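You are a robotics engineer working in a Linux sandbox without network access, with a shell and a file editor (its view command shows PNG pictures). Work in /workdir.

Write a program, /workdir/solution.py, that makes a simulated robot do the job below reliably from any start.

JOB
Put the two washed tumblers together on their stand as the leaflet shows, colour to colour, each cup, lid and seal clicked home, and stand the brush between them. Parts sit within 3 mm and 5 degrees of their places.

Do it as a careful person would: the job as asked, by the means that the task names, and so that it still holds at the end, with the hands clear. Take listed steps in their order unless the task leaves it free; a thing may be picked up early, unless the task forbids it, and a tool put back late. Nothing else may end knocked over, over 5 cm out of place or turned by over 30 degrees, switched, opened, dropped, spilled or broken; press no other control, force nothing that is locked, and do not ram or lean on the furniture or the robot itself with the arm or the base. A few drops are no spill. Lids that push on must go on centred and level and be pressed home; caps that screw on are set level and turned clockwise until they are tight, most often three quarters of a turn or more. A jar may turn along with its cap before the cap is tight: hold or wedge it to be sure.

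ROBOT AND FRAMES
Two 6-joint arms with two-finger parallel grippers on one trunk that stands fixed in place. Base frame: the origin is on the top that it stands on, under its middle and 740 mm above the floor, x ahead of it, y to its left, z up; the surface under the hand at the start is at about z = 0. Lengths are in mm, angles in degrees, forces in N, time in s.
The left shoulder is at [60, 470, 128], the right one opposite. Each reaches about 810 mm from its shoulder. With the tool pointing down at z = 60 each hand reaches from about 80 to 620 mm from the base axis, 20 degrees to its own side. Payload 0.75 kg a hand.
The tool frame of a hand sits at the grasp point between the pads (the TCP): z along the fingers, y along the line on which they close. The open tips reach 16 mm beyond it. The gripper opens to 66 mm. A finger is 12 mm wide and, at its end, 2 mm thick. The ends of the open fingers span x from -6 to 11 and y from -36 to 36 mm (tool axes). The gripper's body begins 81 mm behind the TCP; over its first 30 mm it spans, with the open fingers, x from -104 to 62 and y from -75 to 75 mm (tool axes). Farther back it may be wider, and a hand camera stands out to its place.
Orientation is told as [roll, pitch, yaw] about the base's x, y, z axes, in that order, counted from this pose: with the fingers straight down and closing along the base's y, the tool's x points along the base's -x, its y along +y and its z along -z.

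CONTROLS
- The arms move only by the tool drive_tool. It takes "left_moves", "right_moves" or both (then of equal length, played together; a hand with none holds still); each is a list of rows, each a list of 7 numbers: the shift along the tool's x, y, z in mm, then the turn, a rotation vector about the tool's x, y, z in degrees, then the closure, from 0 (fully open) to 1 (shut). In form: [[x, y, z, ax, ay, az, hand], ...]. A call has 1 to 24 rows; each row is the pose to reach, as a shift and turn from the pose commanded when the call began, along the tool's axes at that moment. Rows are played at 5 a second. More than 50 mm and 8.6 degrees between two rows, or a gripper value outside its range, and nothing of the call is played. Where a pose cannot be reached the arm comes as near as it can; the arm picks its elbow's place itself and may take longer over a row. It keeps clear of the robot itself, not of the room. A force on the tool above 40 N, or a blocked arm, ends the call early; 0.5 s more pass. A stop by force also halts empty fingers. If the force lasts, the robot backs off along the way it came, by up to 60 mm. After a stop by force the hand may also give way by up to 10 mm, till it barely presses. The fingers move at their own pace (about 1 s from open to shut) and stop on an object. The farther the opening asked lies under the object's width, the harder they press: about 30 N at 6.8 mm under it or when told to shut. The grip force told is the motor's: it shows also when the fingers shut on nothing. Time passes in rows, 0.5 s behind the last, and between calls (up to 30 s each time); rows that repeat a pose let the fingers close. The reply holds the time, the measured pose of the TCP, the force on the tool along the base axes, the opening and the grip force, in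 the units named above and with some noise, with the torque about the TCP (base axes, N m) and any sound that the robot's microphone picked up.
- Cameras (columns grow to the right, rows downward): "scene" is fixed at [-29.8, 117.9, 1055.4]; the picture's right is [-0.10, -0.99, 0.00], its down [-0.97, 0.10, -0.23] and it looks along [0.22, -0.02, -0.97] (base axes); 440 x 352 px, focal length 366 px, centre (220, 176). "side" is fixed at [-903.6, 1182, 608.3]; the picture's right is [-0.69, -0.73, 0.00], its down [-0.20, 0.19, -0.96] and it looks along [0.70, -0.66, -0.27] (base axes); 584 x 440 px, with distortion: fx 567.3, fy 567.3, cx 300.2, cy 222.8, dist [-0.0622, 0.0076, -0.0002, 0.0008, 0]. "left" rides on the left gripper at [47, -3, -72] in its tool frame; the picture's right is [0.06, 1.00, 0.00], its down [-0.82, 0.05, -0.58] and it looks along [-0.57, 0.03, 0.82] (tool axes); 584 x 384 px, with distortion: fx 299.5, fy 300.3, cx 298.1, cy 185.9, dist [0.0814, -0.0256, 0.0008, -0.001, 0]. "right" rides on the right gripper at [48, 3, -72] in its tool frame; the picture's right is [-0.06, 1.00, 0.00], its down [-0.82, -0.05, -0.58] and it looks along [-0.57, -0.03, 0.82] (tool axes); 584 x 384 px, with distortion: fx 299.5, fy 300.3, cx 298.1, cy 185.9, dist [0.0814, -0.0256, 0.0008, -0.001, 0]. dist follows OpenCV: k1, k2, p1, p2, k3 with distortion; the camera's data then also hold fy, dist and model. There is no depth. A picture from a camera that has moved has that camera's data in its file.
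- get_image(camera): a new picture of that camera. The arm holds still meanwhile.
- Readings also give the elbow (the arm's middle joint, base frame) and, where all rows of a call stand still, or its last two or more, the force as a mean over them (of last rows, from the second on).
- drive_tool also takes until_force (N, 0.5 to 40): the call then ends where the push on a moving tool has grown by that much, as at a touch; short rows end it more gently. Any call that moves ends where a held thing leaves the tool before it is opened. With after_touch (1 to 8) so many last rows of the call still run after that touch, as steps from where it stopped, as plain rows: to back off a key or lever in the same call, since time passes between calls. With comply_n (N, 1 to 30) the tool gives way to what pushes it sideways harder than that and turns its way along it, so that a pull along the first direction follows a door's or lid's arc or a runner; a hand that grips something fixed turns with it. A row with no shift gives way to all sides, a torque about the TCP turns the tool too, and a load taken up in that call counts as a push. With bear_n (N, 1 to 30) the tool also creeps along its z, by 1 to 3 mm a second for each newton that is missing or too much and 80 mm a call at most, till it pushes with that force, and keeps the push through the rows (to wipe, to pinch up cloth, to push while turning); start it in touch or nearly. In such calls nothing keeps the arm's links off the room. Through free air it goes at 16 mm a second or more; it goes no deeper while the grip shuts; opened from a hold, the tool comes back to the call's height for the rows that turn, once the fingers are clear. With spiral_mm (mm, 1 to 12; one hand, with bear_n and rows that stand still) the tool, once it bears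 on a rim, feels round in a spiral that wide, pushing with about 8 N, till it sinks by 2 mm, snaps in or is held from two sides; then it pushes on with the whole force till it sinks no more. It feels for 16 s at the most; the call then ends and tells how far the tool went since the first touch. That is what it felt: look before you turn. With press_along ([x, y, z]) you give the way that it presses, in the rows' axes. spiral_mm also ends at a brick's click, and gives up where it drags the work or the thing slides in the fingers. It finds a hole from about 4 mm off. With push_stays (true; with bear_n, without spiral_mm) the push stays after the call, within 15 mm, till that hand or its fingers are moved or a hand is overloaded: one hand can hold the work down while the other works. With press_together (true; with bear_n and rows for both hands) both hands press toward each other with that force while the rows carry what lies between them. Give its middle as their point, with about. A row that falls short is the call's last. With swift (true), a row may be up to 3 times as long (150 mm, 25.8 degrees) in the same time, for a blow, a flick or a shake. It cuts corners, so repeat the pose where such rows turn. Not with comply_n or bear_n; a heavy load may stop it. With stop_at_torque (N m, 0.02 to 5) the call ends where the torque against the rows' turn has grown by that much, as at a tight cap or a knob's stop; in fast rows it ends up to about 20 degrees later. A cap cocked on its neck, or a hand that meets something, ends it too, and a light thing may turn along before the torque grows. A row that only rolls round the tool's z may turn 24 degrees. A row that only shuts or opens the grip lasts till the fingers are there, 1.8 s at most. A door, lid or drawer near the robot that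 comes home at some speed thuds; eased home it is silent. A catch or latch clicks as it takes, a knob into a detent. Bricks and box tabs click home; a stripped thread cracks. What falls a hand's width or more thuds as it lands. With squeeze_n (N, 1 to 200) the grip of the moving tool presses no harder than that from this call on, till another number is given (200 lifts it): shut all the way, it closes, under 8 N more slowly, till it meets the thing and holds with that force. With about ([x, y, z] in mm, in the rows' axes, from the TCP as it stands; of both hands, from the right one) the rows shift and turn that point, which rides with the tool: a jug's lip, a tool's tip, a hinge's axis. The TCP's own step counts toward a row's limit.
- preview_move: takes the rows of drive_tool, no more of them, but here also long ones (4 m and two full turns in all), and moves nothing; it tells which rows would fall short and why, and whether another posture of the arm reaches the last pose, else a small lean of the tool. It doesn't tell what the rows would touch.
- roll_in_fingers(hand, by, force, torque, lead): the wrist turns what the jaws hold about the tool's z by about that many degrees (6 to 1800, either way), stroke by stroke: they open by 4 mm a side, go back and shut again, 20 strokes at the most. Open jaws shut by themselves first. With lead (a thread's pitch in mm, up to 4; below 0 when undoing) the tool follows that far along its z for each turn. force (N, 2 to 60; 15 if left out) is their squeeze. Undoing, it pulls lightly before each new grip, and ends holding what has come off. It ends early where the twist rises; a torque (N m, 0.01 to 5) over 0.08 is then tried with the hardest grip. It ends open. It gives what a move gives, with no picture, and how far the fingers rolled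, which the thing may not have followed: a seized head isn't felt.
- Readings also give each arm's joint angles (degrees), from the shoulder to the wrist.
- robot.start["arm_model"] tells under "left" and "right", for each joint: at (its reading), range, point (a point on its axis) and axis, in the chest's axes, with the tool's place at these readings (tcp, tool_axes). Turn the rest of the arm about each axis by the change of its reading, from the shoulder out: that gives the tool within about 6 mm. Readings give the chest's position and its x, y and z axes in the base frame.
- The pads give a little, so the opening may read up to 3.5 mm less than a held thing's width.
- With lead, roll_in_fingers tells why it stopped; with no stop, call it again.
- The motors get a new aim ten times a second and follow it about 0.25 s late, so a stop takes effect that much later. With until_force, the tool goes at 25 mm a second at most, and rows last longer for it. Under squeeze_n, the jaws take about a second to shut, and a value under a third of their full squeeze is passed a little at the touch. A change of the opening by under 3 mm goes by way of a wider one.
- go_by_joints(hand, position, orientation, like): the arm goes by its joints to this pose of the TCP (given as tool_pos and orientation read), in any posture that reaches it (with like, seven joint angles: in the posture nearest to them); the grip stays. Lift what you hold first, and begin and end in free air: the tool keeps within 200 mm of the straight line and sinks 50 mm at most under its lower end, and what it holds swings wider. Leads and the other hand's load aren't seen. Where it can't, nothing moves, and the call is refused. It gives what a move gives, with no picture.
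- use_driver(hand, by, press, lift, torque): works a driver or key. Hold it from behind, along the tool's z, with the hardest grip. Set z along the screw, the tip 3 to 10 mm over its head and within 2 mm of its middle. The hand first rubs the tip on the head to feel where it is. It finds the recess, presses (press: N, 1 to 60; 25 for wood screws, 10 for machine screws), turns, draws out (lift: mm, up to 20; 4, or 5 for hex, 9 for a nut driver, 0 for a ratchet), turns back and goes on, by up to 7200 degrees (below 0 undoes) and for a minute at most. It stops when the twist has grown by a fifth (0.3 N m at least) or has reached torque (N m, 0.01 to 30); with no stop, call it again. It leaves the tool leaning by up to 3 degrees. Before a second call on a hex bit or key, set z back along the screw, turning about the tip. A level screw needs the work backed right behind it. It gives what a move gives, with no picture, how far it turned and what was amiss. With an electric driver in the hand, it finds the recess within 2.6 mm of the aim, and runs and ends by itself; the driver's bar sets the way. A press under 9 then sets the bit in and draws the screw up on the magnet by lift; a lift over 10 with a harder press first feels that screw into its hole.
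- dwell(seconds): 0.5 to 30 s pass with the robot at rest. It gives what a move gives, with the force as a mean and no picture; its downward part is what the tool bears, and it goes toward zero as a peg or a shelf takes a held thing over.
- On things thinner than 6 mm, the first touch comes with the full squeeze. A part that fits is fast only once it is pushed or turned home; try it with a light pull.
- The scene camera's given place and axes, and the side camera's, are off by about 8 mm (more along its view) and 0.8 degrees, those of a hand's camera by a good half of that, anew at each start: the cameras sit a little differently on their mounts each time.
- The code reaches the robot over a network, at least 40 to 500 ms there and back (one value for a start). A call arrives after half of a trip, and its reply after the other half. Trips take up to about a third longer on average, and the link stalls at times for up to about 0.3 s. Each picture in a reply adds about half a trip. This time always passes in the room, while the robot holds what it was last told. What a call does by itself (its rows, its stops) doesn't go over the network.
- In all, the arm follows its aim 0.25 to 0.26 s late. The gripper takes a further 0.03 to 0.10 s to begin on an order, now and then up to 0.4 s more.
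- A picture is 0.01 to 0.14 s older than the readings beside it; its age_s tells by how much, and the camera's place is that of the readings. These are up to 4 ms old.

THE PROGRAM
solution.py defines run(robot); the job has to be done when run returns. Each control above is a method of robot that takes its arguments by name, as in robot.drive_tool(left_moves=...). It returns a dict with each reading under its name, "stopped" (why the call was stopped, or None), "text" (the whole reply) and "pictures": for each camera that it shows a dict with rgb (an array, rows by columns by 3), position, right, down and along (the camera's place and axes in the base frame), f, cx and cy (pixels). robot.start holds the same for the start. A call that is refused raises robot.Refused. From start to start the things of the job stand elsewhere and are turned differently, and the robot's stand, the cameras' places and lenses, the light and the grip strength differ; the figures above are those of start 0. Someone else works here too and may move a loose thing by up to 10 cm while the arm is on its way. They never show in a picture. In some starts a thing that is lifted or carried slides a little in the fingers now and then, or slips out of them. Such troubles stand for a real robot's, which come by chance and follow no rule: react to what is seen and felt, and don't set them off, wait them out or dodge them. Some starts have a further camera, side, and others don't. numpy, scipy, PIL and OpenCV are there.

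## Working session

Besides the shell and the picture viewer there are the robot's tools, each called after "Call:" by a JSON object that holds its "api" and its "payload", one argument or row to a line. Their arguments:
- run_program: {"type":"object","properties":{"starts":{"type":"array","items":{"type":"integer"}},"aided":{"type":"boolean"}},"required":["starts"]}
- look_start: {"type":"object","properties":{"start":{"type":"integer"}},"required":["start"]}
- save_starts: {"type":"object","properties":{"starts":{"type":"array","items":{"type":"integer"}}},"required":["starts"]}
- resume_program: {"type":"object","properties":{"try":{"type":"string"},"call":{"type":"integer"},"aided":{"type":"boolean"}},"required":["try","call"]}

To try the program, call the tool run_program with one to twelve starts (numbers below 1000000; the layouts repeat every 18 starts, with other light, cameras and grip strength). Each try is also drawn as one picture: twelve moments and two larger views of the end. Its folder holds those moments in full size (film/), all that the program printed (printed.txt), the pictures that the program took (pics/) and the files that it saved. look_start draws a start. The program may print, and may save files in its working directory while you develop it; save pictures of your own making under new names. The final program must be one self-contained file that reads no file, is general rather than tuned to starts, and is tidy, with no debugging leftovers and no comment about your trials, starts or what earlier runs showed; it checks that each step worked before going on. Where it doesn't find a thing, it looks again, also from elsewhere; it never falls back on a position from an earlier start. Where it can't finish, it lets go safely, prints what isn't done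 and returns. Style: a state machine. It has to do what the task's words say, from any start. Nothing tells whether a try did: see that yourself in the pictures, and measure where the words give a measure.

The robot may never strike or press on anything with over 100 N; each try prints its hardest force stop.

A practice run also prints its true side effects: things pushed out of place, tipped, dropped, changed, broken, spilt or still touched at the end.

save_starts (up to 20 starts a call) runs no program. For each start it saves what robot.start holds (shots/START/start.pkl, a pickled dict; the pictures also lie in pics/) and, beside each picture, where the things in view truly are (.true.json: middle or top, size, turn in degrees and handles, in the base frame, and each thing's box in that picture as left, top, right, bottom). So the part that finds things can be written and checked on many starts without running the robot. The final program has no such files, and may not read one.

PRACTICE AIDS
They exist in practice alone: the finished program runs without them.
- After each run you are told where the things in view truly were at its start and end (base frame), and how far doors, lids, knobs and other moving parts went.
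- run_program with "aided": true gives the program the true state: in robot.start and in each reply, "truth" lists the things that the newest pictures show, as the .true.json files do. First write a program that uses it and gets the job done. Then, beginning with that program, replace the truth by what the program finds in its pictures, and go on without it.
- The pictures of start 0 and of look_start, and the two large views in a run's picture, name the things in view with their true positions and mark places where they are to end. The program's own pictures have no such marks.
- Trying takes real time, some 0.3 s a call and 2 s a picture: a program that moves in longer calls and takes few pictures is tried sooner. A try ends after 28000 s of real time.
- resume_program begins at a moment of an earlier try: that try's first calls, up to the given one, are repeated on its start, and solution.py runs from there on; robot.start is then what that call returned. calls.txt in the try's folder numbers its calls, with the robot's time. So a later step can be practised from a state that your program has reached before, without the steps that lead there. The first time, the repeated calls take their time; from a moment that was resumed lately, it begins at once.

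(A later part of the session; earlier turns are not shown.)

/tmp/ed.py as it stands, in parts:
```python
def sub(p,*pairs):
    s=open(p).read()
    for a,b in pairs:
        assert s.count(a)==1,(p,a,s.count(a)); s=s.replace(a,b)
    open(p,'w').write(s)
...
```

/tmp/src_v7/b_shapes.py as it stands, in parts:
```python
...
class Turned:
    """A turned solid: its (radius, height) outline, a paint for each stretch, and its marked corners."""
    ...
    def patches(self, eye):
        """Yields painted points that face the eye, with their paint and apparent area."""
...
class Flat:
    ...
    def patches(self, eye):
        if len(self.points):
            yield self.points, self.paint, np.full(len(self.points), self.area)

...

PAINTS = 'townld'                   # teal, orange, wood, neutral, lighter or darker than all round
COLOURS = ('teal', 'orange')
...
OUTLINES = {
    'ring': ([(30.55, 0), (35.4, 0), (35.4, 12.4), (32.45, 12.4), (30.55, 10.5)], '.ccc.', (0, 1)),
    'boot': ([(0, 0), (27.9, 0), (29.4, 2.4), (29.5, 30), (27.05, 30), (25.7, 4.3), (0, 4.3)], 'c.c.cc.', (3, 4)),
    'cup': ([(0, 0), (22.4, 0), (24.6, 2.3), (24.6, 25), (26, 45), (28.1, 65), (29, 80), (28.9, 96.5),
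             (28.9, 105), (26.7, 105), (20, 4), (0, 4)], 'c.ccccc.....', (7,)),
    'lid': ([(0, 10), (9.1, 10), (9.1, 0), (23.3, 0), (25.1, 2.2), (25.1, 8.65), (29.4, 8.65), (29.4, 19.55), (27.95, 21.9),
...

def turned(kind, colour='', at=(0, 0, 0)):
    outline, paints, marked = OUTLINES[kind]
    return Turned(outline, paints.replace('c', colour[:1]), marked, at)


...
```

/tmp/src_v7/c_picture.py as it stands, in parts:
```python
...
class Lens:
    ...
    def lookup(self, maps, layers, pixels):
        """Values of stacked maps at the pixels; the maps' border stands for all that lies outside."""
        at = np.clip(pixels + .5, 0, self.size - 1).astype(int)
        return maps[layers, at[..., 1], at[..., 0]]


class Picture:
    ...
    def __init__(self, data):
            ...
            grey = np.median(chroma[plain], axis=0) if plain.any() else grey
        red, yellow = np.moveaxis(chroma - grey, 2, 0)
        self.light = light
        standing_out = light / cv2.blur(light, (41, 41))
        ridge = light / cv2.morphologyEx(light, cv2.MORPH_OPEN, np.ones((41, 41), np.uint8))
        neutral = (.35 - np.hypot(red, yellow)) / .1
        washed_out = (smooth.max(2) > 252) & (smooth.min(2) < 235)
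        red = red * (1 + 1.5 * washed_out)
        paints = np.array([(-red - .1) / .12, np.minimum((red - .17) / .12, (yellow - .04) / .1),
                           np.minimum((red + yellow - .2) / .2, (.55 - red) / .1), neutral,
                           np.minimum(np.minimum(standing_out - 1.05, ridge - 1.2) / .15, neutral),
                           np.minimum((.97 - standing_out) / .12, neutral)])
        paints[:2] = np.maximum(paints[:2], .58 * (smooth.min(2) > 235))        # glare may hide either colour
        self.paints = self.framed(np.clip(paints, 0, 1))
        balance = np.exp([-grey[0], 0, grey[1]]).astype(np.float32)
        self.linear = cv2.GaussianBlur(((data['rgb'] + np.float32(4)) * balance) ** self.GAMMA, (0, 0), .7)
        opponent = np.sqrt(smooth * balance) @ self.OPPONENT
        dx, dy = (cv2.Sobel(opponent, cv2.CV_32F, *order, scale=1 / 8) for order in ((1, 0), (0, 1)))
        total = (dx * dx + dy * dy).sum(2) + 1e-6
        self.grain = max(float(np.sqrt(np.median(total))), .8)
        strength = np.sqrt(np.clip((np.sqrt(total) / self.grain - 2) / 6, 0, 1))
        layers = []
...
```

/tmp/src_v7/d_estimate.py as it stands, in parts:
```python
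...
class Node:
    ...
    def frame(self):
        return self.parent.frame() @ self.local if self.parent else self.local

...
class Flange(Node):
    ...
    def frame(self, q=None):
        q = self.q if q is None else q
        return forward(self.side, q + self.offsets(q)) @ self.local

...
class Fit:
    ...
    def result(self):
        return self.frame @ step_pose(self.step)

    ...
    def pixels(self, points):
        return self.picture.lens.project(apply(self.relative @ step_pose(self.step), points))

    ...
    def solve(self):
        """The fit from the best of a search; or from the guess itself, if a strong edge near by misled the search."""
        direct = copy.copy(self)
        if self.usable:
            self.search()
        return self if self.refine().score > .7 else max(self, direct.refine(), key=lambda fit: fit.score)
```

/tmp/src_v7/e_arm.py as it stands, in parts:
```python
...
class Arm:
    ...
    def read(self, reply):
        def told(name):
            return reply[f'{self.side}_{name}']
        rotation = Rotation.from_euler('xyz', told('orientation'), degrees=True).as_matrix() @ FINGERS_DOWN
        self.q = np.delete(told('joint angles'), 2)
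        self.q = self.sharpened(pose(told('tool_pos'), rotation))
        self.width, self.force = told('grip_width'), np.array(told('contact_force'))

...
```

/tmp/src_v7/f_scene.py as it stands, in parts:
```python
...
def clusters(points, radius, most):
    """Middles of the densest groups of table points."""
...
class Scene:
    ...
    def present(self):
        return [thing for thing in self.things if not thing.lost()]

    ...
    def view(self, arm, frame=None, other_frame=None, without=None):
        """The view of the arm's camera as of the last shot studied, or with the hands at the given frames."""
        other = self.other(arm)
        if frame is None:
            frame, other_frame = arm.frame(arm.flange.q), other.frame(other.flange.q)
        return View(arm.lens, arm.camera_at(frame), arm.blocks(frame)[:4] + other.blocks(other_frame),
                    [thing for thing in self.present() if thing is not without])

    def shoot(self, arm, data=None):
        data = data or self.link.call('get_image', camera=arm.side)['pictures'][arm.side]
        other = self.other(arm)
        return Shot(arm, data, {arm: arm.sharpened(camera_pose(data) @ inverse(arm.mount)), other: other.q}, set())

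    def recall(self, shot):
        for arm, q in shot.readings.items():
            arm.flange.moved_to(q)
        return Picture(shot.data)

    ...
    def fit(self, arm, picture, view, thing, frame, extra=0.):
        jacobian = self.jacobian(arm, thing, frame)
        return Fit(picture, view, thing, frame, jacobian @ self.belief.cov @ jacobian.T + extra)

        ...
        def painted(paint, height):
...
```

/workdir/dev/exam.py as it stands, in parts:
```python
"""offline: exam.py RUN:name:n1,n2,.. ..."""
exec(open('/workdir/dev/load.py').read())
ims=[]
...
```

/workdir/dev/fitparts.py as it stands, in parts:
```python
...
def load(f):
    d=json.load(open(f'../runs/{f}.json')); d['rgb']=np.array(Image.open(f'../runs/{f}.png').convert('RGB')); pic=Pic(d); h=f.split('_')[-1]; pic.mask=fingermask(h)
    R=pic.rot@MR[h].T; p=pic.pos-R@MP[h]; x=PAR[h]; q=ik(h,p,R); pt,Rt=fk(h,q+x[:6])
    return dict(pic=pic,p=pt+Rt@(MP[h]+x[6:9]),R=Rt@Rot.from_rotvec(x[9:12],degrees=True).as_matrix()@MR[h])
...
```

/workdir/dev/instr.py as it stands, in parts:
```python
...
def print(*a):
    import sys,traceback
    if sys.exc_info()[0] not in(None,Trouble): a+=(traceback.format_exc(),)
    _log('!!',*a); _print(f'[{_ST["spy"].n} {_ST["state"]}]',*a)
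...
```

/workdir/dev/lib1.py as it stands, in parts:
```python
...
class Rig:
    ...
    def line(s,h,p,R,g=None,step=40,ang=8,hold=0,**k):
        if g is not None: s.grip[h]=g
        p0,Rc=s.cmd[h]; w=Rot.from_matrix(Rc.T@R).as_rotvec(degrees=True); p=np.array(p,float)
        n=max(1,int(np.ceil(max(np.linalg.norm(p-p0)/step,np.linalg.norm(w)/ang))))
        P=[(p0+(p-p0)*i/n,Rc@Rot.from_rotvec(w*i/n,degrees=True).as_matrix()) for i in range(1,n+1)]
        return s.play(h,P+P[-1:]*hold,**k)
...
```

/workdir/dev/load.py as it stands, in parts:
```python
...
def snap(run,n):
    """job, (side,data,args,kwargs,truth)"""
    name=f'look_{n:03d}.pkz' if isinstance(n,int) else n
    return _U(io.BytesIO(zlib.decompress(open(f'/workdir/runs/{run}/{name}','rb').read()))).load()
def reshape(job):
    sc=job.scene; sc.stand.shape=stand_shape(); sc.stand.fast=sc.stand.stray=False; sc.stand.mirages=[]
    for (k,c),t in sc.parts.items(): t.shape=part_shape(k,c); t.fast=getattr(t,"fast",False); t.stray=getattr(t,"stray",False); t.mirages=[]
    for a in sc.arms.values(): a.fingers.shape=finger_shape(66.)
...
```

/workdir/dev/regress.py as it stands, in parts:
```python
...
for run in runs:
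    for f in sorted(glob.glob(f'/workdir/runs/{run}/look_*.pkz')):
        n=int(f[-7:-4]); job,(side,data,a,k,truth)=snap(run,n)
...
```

```bash
cd /workdir; cat > dev/chroma.py <<'EOF'
exec(open('/workdir/dev/load.py').read())
import collections
rng=np.random.default_rng(0); out=[]
for run in sorted(glob.glob('runs/02[56]_start*')):
    run=run[5:]; ns=sorted(int(f[-7:-4]) for f in glob.glob(f'runs/{run}/look_*.pkz'))
    for n in rng.choice([n for n in ns if 11<n<100],10,replace=False):
        try: job,(side,data,_,_,truth)=snap(run,int(n))
        except Exception as e: continue
        reshape(job); sc=job.scene; arm=sc.arms[side]; shot=sc.shoot(arm,data); pic=sc.recall(shot); view=sc.view(arm)
        smooth=cv2.GaussianBlur(data['rgb'].astype(np.float32),(0,0),.7)+4; chroma=-np.diff(np.log(smooth),axis=2); light=smooth.mean(2); usable=(light>25)&(light<235); grey=np.zeros(2)
        for spread in (.4,.15,.08):
            plain=usable&(np.linalg.norm(chroma-grey,axis=2)<spread); grey=np.median(chroma[plain],axis=0) if plain.any() else grey
        maps=np.moveaxis(np.dstack([chroma-grey,smooth]),2,0)
        for t in sc.present():
            if t.colour=='teal' or t.kind=='brush': continue
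            f=sc.fit(arm,pic,view,t,t.frame())
            if not f.usable or f.shown<.4: continue
            f=f.solve()
            if f.edge<.7: continue
            P,paints,areas=view.patches(t,f.result()); k=paints==PAINTS.index('w' if t.kind=='stand' else 'o')
            if k.sum()<4: continue
            v=np.array([pic.lens.lookup(maps,l,f.pixels(P[k])) for l in range(5)]).T
            out.append((run,int(n),side,t.kind,v))
pickle.dump(out,open('/tmp/chroma.pkl','wb'))
EOF
OMP_NUM_THREADS=1 python3 dev/chroma.py; cat > /tmp/c2.py <<'EOF'
import pickle,numpy as np,cv2
np.set_printoptions(precision=2,suppress=True,linewidth=170)
out=pickle.load(open('/tmp/chroma.pkl','rb'))
im=np.full((900,1100,3),255,np.uint8); col=dict(stand=(0,140,0),boot=(255,0,0),seal=(255,160,0),cup=(0,0,255),lid=(200,0,200),straw=(0,160,220))
for k in col:
    m=np.array([np.median(v,0) for *_,kk,v in out if kk==k]); print(k,len(m),'red',np.percentile(m[:,0],[0,2,10,50,90,98,100]),'yel',np.percentile(m[:,1],[0,2,10,50,90,98,100]))
    for a in m: cv2.circle(im,(int(a[0]*1000),899-int(a[1]*600)),3,col[k],-1 if a[2]<250 else 1)
for x in range(11): cv2.line(im,(x*100,0),(x*100,899),(200,200,200)); cv2.putText(im,f'{x/10}',(x*100,890),0,.4,(0,0,0))
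for y in range(15): cv2.line(im,(0,899-y*60),(1099,899-y*60),(200,200,200)); cv2.putText(im,f'{y/10}',(0,899-y*60),0,.4,(0,0,0))
cv2.imwrite('/tmp/m.png',im)
EOF
python3 /tmp/c2.py
```

```text
stand 79 red [0.19 0.2  0.21 0.25 0.32 0.42 0.44] yel [0.26 0.27 0.35 0.44 0.53 0.57 0.58]
boot 67 red [0.32 0.33 0.37 0.42 0.51 0.57 0.62] yel [0.3  0.37 0.46 0.52 0.64 0.75 0.78]
seal 36 red [0.16 0.2  0.26 0.31 0.34 0.4  0.5 ] yel [0.22 0.27 0.34 0.41 0.47 0.48 0.49]
cup 84 red [0.41 0.54 0.59 0.67 0.7  0.73 0.74] yel [0.44 0.47 0.57 0.87 0.96 1.01 1.06]
lid 79 red [0.2  0.36 0.43 0.61 0.68 0.69 0.71] yel [0.16 0.19 0.36 0.7  0.97 1.07 1.09]
straw 37 red [0.45 0.48 0.49 0.54 0.62 0.64 0.66] yel [0.35 0.37 0.39 0.49 0.68 0.73 0.75]
```

View /tmp/m.png

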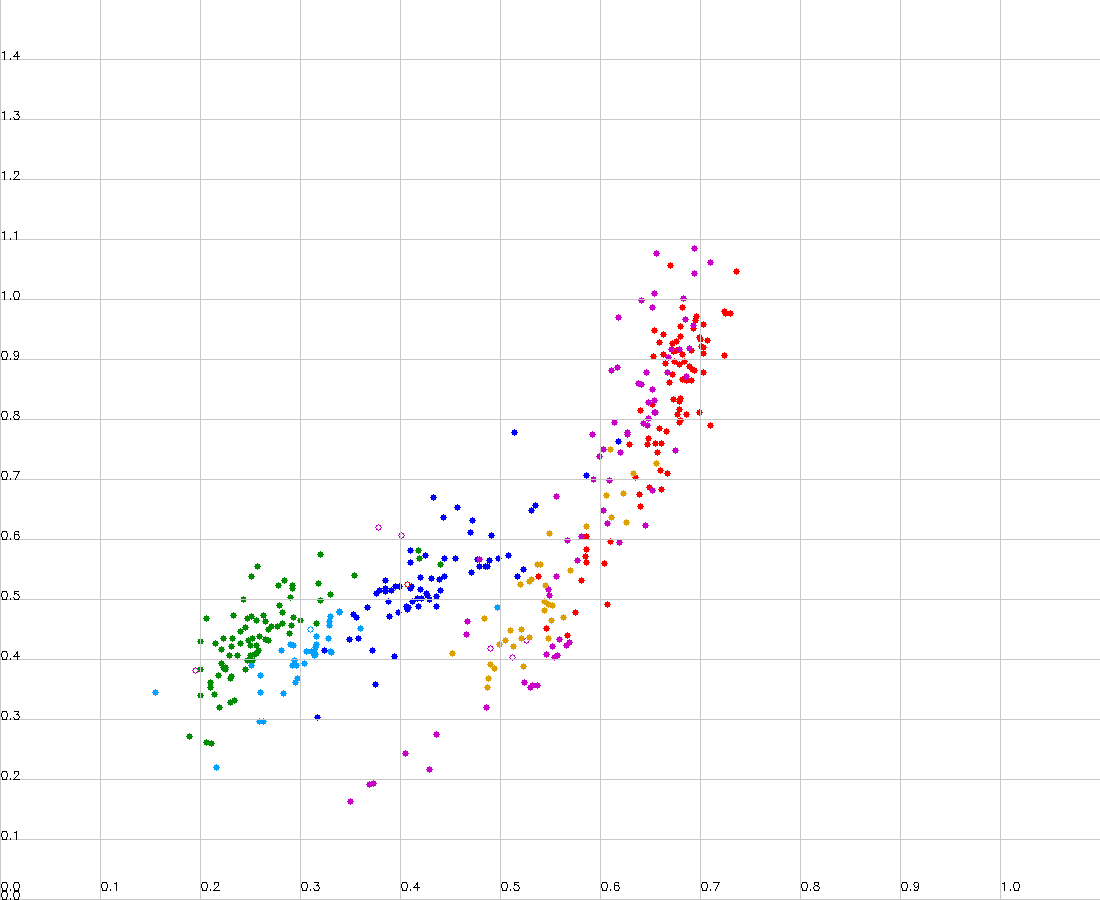

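```bash
cd /workdir; cat dev/regress.py dev/regcmp.py; cat dev/mock.py; grep -n "colour\[" src/*.py
```

```text
"""replay looks with the present src; usage: regress.py OUT FILTER RUN..."""
exec(open('/workdir/dev/load.py').read())
if os.environ.get('G'): Picture.GAMMA=float(os.environ['G'])
out,flt,*runs=sys.argv[1:]; res={}
for run in runs:
    for f in sorted(glob.glob(f'/workdir/runs/{run}/look_*.pkz')):
        n=int(f[-7:-4]); job,(side,data,a,k,truth)=snap(run,n)
        if flt=='rod' and not (job.arm.held and job.part.kind in RODS): continue
        if flt.isdigit() and n%int(flt): continue
        reshape(job); sc=job.scene; fits=sc.study(sc.shoot(sc.arms[side],data),sc.things)
        err={t.name:t.middle()-truth[TRUTH[t.name]]['centre'] for t in fits if TRUTH[t.name] in truth and t.kind!='stand'}
        res[run,n]={t.name:(round(fits[t].score,2),err.get(t.name)) for t in fits}
pickle.dump(res,open(out,'wb'))
import pickle,sys,numpy as np,collections
A,B=(pickle.load(open(f,'rb')) for f in sys.argv[1:3])
tot=collections.defaultdict(lambda:np.zeros(4))
for k in A:
    if k not in B: continue
    for name in set(A[k])|set(B[k]):
        a,b=A[k].get(name,(0,None)),B[k].get(name,(0,None)); tot[name.split()[-1]]+=[a[0]>0,b[0]>0,a[0],b[0]]
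        if a[1] is not None and b[1] is not None and np.abs(a[1]-b[1]).max()>1.5 or (a[0]>0)!=(b[0]>0) and name.split()[-1] in sys.argv[3:]:
            print(k,name,a[0],None if a[1] is None else a[1].round(0),'->',b[0],None if b[1] is None else b[1].round(0))
for k,v in tot.items(): print(k,int(v[0]),int(v[1]),'%.2f %.2f'%(v[2]/max(v[0],1),v[3]/max(v[1],1)))
"""kinematic mock robot with perfect perception: tests planning on the 18 layouts"""
exec(open('/workdir/dev/load.py').read())
class Refused(Exception): pass
class Mock:
    Refused=Refused
    def __init__(s,start):
        s.start=start; s.cmd={h:forward(h,np.delete(start[h+'_joint angles'],2)) for h in SHOULDER}; s.w={h:66. for h in SHOULDER}; s.t=0; s.snd=''; s.calls=0; s.pics=0
    def reply(s):
        o=dict(stopped=None,text='',clock=s.t,heard=s.snd); s.snd=''; s.calls+=1
        for h,T in s.cmd.items():
            j=getattr(s,'job',None)
            if j and j.arm and j.arm.side==h and j.arm.held and s.state in('insert','release'):
                z=(T@j.part.local)[2,3]-j.destination()[0][2,3]
                if z<0:
                    T=raised(T,-z)
                    if j.handling.press and j.plan.spot is None and s.state=='insert': o['heard']='snap, pop' if j.part.kind=='lid' else 'snap'
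            if j and s.state=='tighten' and j.part not in j.home: o['heard']='snap'
            q=backward(h,T); assert q is not None,'unreachable'
            o.update({h+'_tool_pos':T[:3,3].tolist(),h+'_orientation':Rotation.from_matrix(T[:3,:3]@FINGERS_DOWN).as_euler('xyz',degrees=True).tolist(),h+'_joint angles':np.insert(q,2,0).tolist(),h+'_grip_width':s.w[h],h+'_contact_force':[0,0,0]})
        return o
    def drive_tool(s,left_moves=None,right_moves=None,**k):
        for h,rows in(('left',left_moves),('right',right_moves)):
            if rows:
                P=[np.eye(4)]+[step_pose(np.array(r[:6])) for r in rows]
                for a,b in zip(P,P[1:]):
                    d=pose_step(inverse(a)@b); assert np.linalg.norm(d[:3])<=50 and np.linalg.norm(d[3:])<=8.6,d
                s.cmd[h]=s.cmd[h]@P[-1]; s.w[h]=66*(1-rows[-1][6]); s.t+=.2*len(rows)+.7
                if rows[-1][6]==1: s.w[h]=s.job.handling.widths[s.job.plan.tips]-1
        return s.reply()
    def go_by_joints(s,hand,position,orientation,like=None):
        s.cmd[hand]=pose(position,Rotation.from_euler('xyz',orientation,degrees=True).as_matrix()@FINGERS_DOWN); s.t+=1; return s.reply()
def setup(i,jit=0):
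    s=pickle.load(open(f'/workdir/shots/{i}/start.pkl','rb')); T={t['name']:t for t in json.load(open(f'/workdir/shots/{i}/pics/000_right.true.json'))['things']}
    m=Mock(s); job=m.job=Job(m); sc=job.scene
    for t in sc.things:
        d=T[TRUTH[t.name]]; c=np.array(d['centre'])
        if t.kind in RODS: R=turn(2,d['yaw']+90)@turn(1,90); f=pose(c-R@t.shape.middle,R)
        else: f=pose(c*[1,1,0],turn(2,d['yaw']))
        t.put(None,f,[0]*6)
    sc.rest=sc.rest_bars(*(sc.parts['straw',c] for c in COLOURS))
    d=T['leaflet']; R=turn(2,d['yaw']+90); sc.leaflet.frame=pose(np.array(d['centre'])*[1,1,0]-R@[96,0,0],R)
    def look(arm,data=None,surveying=False):
        m.pics+=1; arm.flange.moved_to(arm.q); return {t:True for t in sc.present()}
    sc.look=look; sc.shoot=lambda *a:None; sc.find_leaflet=sc.survey=lambda *a:None; m.state=''
    for name in 'choose insert release check tighten withdraw'.split():
        def w(f=getattr(job,name),name=name):
            m.state=name; return f()
        setattr(job,name,w)
    return m,job
if __name__=='__main__':
    Arm.lag=lambda s,q:np.zeros((2,6)); Arm.GIVE=Arm.GIVE*0
    for i in map(int,sys.argv[1:]):
        m,job=setup(i); t0=time.time(); out=[]; old=job.planner.plan; ow=job.planner.watch_post
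        def plan(part):
            p=old(part); out.append(f'{part.colour[:1]}{part.kind[:2]}:{p.arm.side[0].upper()}{p.lean}({p.cost:.0f})'+('r' if p.reversed else '')+('>' if p.spot is not None else '')); return p
        og=job.planner.regrip
        def regrip(part,h):
            p=og(part,h); out.append(f'[{p.arm.side[0].upper()}{p.lean}]'); return p
        job.planner.regrip=regrip
        def wp(*a):
            q=ow(*a)
            if q is None: out.append('NOPOST')
            return q
        job.planner.plan=plan; job.planner.watch_post=wp; job.run(); print(i,' '.join(out),f'| sim {m.t:.0f}s calls {m.calls} pics {m.pics} cpu {time.time()-t0:.0f}',flush=True)
src/b_shapes.py:141:    return Turned(outline, paints.replace('c', colour[:1]), marked, at)
src/b_shapes.py:147:    return Shape(turned(kind, colour), ends=[(colour[0], 0, -1), (colour[0], 170, 1)] if kind == 'straw' else ())
src/f_scene.py:265:                if not wanted.stray or isinstance(piece, Turned) and wanted.colour[:1] in piece.paints:
src/f_scene.py:369:                    for at in clusters(painted(colour[0], BOARD_TOP + 8), 55, 4) for yaw in range(0, 360, 15)
src/f_scene.py:372:            paint, beyond = thing.colour[:1] or 'l', thing.shape.pieces[0].height - thing.shape.middle[2]
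src/f_scene.py:377:            return clusters(painted(thing.colour[0], height), 1.3 * thing.shape.reach, 5) + [thing.middle()] * thing.stray
```

```bash
cd /workdir; export OMP_NUM_THREADS=1; R="026_start49 026_start51 026_start56 026_start58 026_start60 026_start63 026_start62 024_start39 024_start40 024_start41 024_start42 024_start43 024_start44 024_start45"; ls runs | grep 024; (time python3 dev/regress.py /tmp/ra.pkl 5 $R) 2>&1 | tail -4
```

```text
024_start16
024_start33
024_start36
024_start39
024_start40
024_start41
024_start42
024_start43
024_start44
024_start45
024_start46
024_start47

real	2m35.579s
user	2m31.493s
sys	0m0.788s
```

```bash
cd /workdir; cat > /tmp/c3.py <<'EOF'
import pickle,numpy as np
np.set_printoptions(precision=2,suppress=True,linewidth=170)
out=pickle.load(open('/tmp/chroma.pkl','rb'))
def base(v):
    r,y,s=v[:,0],v[:,1],v[:,2:]; w=(s.max(1)>252)&(s.min(1)<235); return r*(1+1.5*w),y,w,s
def old(v):
    r,y,w,s=base(v); return np.minimum((r-.17)/.12,(y-.04)/.1)
def pale(a,b,c):
    def f(v):
        r,y,w,s=base(v); return np.maximum(np.minimum(old(v),(r-a*y-b)/c),(s[:,0]>252)*(y-.08)/.1)
    return f
def deep(a,b,c):
    def f(v):
        r,y,w,s=base(v); return np.maximum(np.minimum((y-.04)/.1,(r-a*y-b)/c),(s[:,0]>252)*(y-.08)/.1)
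    return f
for name,f in dict(old=old,p1=pale(.5,0,.08),p2=pale(.5,.02,.06),p3=pale(.55,0,.06),d1=deep(.3,.14,.12),d2=deep(.25,.17,.12)).items():
    print(name)
    for k in 'stand seal boot cup lid straw'.split():
        m=np.array([np.maximum(np.clip(f(v),0,1),.58*(v[:,2:].min(1)>235)).mean() for *_,kk,v in out if kk==k]); print('   ',k.ljust(6),np.percentile(m,[0,2,10,50,90,98,100]))
EOF
python3 /tmp/c3.py
```

```text
old
    stand  [0.28 0.29 0.38 0.63 0.78 0.88 0.89]
    seal   [0.5  0.64 0.73 0.95 1.   1.   1.  ]
    boot   [0.95 0.98 1.   1.   1.   1.   1.  ]
    cup    [0.97 0.98 1.   1.   1.   1.   1.  ]
    lid    [0.72 0.81 1.   1.   1.   1.   1.  ]
    straw  [0.86 0.91 0.99 1.   1.   1.   1.  ]
p1
    stand  [0.11 0.14 0.22 0.4  0.65 0.84 0.86]
    seal   [0.49 0.63 0.73 0.94 1.   1.   1.  ]
    boot   [0.94 0.96 1.   1.   1.   1.   1.  ]
    cup    [0.97 0.98 1.   1.   1.   1.   1.  ]
    lid    [0.63 0.75 0.96 1.   1.   1.   1.  ]
    straw  [0.86 0.91 0.99 1.   1.   1.   1.  ]
p2
    stand  [0.   0.08 0.13 0.32 0.59 0.79 0.81]
    seal   [0.49 0.57 0.73 0.94 1.   1.   1.  ]
    boot   [0.92 0.96 1.   1.   1.   1.   1.  ]
    cup    [0.97 0.98 1.   1.   1.   1.   1.  ]
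    lid    [0.61 0.74 0.95 1.   1.   1.   1.  ]
    straw  [0.86 0.91 0.99 1.   1.   1.   1.  ]
p3
    stand  [0.   0.07 0.12 0.31 0.56 0.78 0.81]
    seal   [0.47 0.57 0.73 0.94 1.   1.   1.  ]
    boot   [0.85 0.96 0.99 1.   1.   1.   1.  ]
    cup    [0.96 0.98 1.   1.   1.   1.   1.  ]
    lid    [0.55 0.68 0.9  1.   1.   1.   1.  ]
    straw  [0.86 0.91 0.99 1.   1.   1.   1.  ]
d1
    stand  [0.   0.   0.   0.03 0.23 0.64 0.7 ]
    seal   [0.15 0.16 0.27 0.45 0.66 0.92 0.98]
    boot   [0.64 0.67 0.75 0.93 1.   1.   1.  ]
    cup    [0.97 0.98 1.   1.   1.   1.   1.  ]
    lid    [0.8  0.87 0.98 1.   1.   1.   1.  ]
    straw  [0.86 0.89 0.95 1.   1.   1.   1.  ]
d2
    stand  [0.   0.   0.   0.03 0.21 0.65 0.69]
    seal   [0.1  0.14 0.2  0.38 0.63 0.9  0.95]
    boot   [0.58 0.6  0.7  0.91 0.99 1.   1.  ]
    cup    [0.97 0.98 1.   1.   1.   1.   1.  ]
    lid    [0.8  0.86 0.97 1.   1.   1.   1.  ]
    straw  [0.86 0.87 0.94 0.99 1.   1.   1.  ]
```

```bash
cd /workdir; cat > /tmp/e.py <<'EOF'
exec(open('dev/ed.py').read())
sub('src/b_shapes.py',
("PAINTS = 'townld'                   # teal, orange, wood, neutral, lighter or darker than all round",
 "PAINTS = 'topwnld'                  # teal, orange, pale orange, wood, neutral, lighter or darker than all round"),
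("""def turned(kind, colour='', at=(0, 0, 0)):
    outline, paints, marked = OUTLINES[kind]
    return Turned(outline, paints.replace('c', colour[:1]), marked, at)
""","""def paint_of(kind, colour):
    return 'p' if colour == 'orange' and kind in ('boot', 'seal') else colour[:1] or 'l'


def turned(kind, colour='', at=(0, 0, 0)):
    outline, paints, marked = OUTLINES[kind]
    return Turned(outline, paints.replace('c', paint_of(kind, colour)), marked, at)
"""))
sub('src/c_picture.py',
("""        paints = np.array([(-red - .1) / .12, np.minimum((red - .17) / .12, (yellow - .04) / .1),
""","""        orange = np.minimum((red - .17) / .12, (yellow - .04) / .1)
        paints = np.array([(-red - .1) / .12, np.minimum(orange, (red - .3 * yellow - .14) / .12),
                           np.minimum(orange, (red - .5 * yellow - .02) / .06),
"""),
("""        paints[:2] = np.maximum(paints[:2], .58 * (smooth.min(2) > 235))        # glare may hide either colour
""","""        paints[1:3] = np.maximum(paints[1:3], (smooth[..., 0] > 252) * (yellow - .08) / .1)     # overlit orange is yellow
        paints[:3] = np.maximum(paints[:3], .58 * (smooth.min(2) > 235))        # glare may hide any colour
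"""))
sub('src/f_scene.py',
("wanted.colour[:1] in piece.paints:","set(piece.paints) & set('t' if wanted.colour == 'teal' else 'op'):"),
("paint, beyond = thing.colour[:1] or 'l', thing","paint, beyond = paint_of(thing.kind, thing.colour), thing"),
("clusters(painted(thing.colour[0], height)","clusters(painted(paint_of(thing.kind, thing.colour), height)"))
EOF
python3 /tmp/e.py; export OMP_NUM_THREADS=1; R="026_start49 026_start51 026_start56 026_start58 026_start60 026_start63 026_start62 024_start39 024_start40 024_start41 024_start42 024_start43 024_start44 024_start45"; python3 dev/regress.py /tmp/rb.pkl 5 $R; python3 dev/regcmp.py /tmp/ra.pkl /tmp/rb.pkl stand boot cup lid seal straw brush
```

```text
('026_start49', 155) orange straw 0.79 [ 3. -0.  1.] -> 0.77 [ 2. -2.  3.]
('026_start58', 5) orange cup 1.0 [-3. -4. -0.] -> 0.78 [-2.  0. -0.]
('026_start58', 5) teal seal 0.7 [ 1. -0. -1.] -> 0.73 [-0.  4. -1.]
('026_start58', 90) orange seal 0.84 [  6.   2. -26.] -> 0.84 [  5.   1. -23.]
('026_start62', 10) orange straw 1.0 [-5. 21. -3.] -> 0 None
('026_start62', 15) teal boot 0.88 [2. 1. 2.] -> 0.89 [2. 1. 0.]
('024_start40', 5) orange cup 0.72 [-7. -3. -1.] -> 0.79 [  4. -15.  -1.]
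('024_start40', 5) teal seal 0.66 [-7.  0. -0.] -> 0.71 [ 3. -8. -0.]
('024_start40', 70) orange seal 0 None -> 0.71 [-2. -2. -1.]
('024_start40', 100) orange seal 0 None -> 0.65 [ 0. -4.  0.]
boot 281 281 0.83 0.83
cup 325 325 0.88 0.88
seal 230 232 0.90 0.90
brush 102 102 0.91 0.91
straw 166 165 0.93 0.93
lid 303 303 0.94 0.94
stand 161 161 0.82 0.82
```

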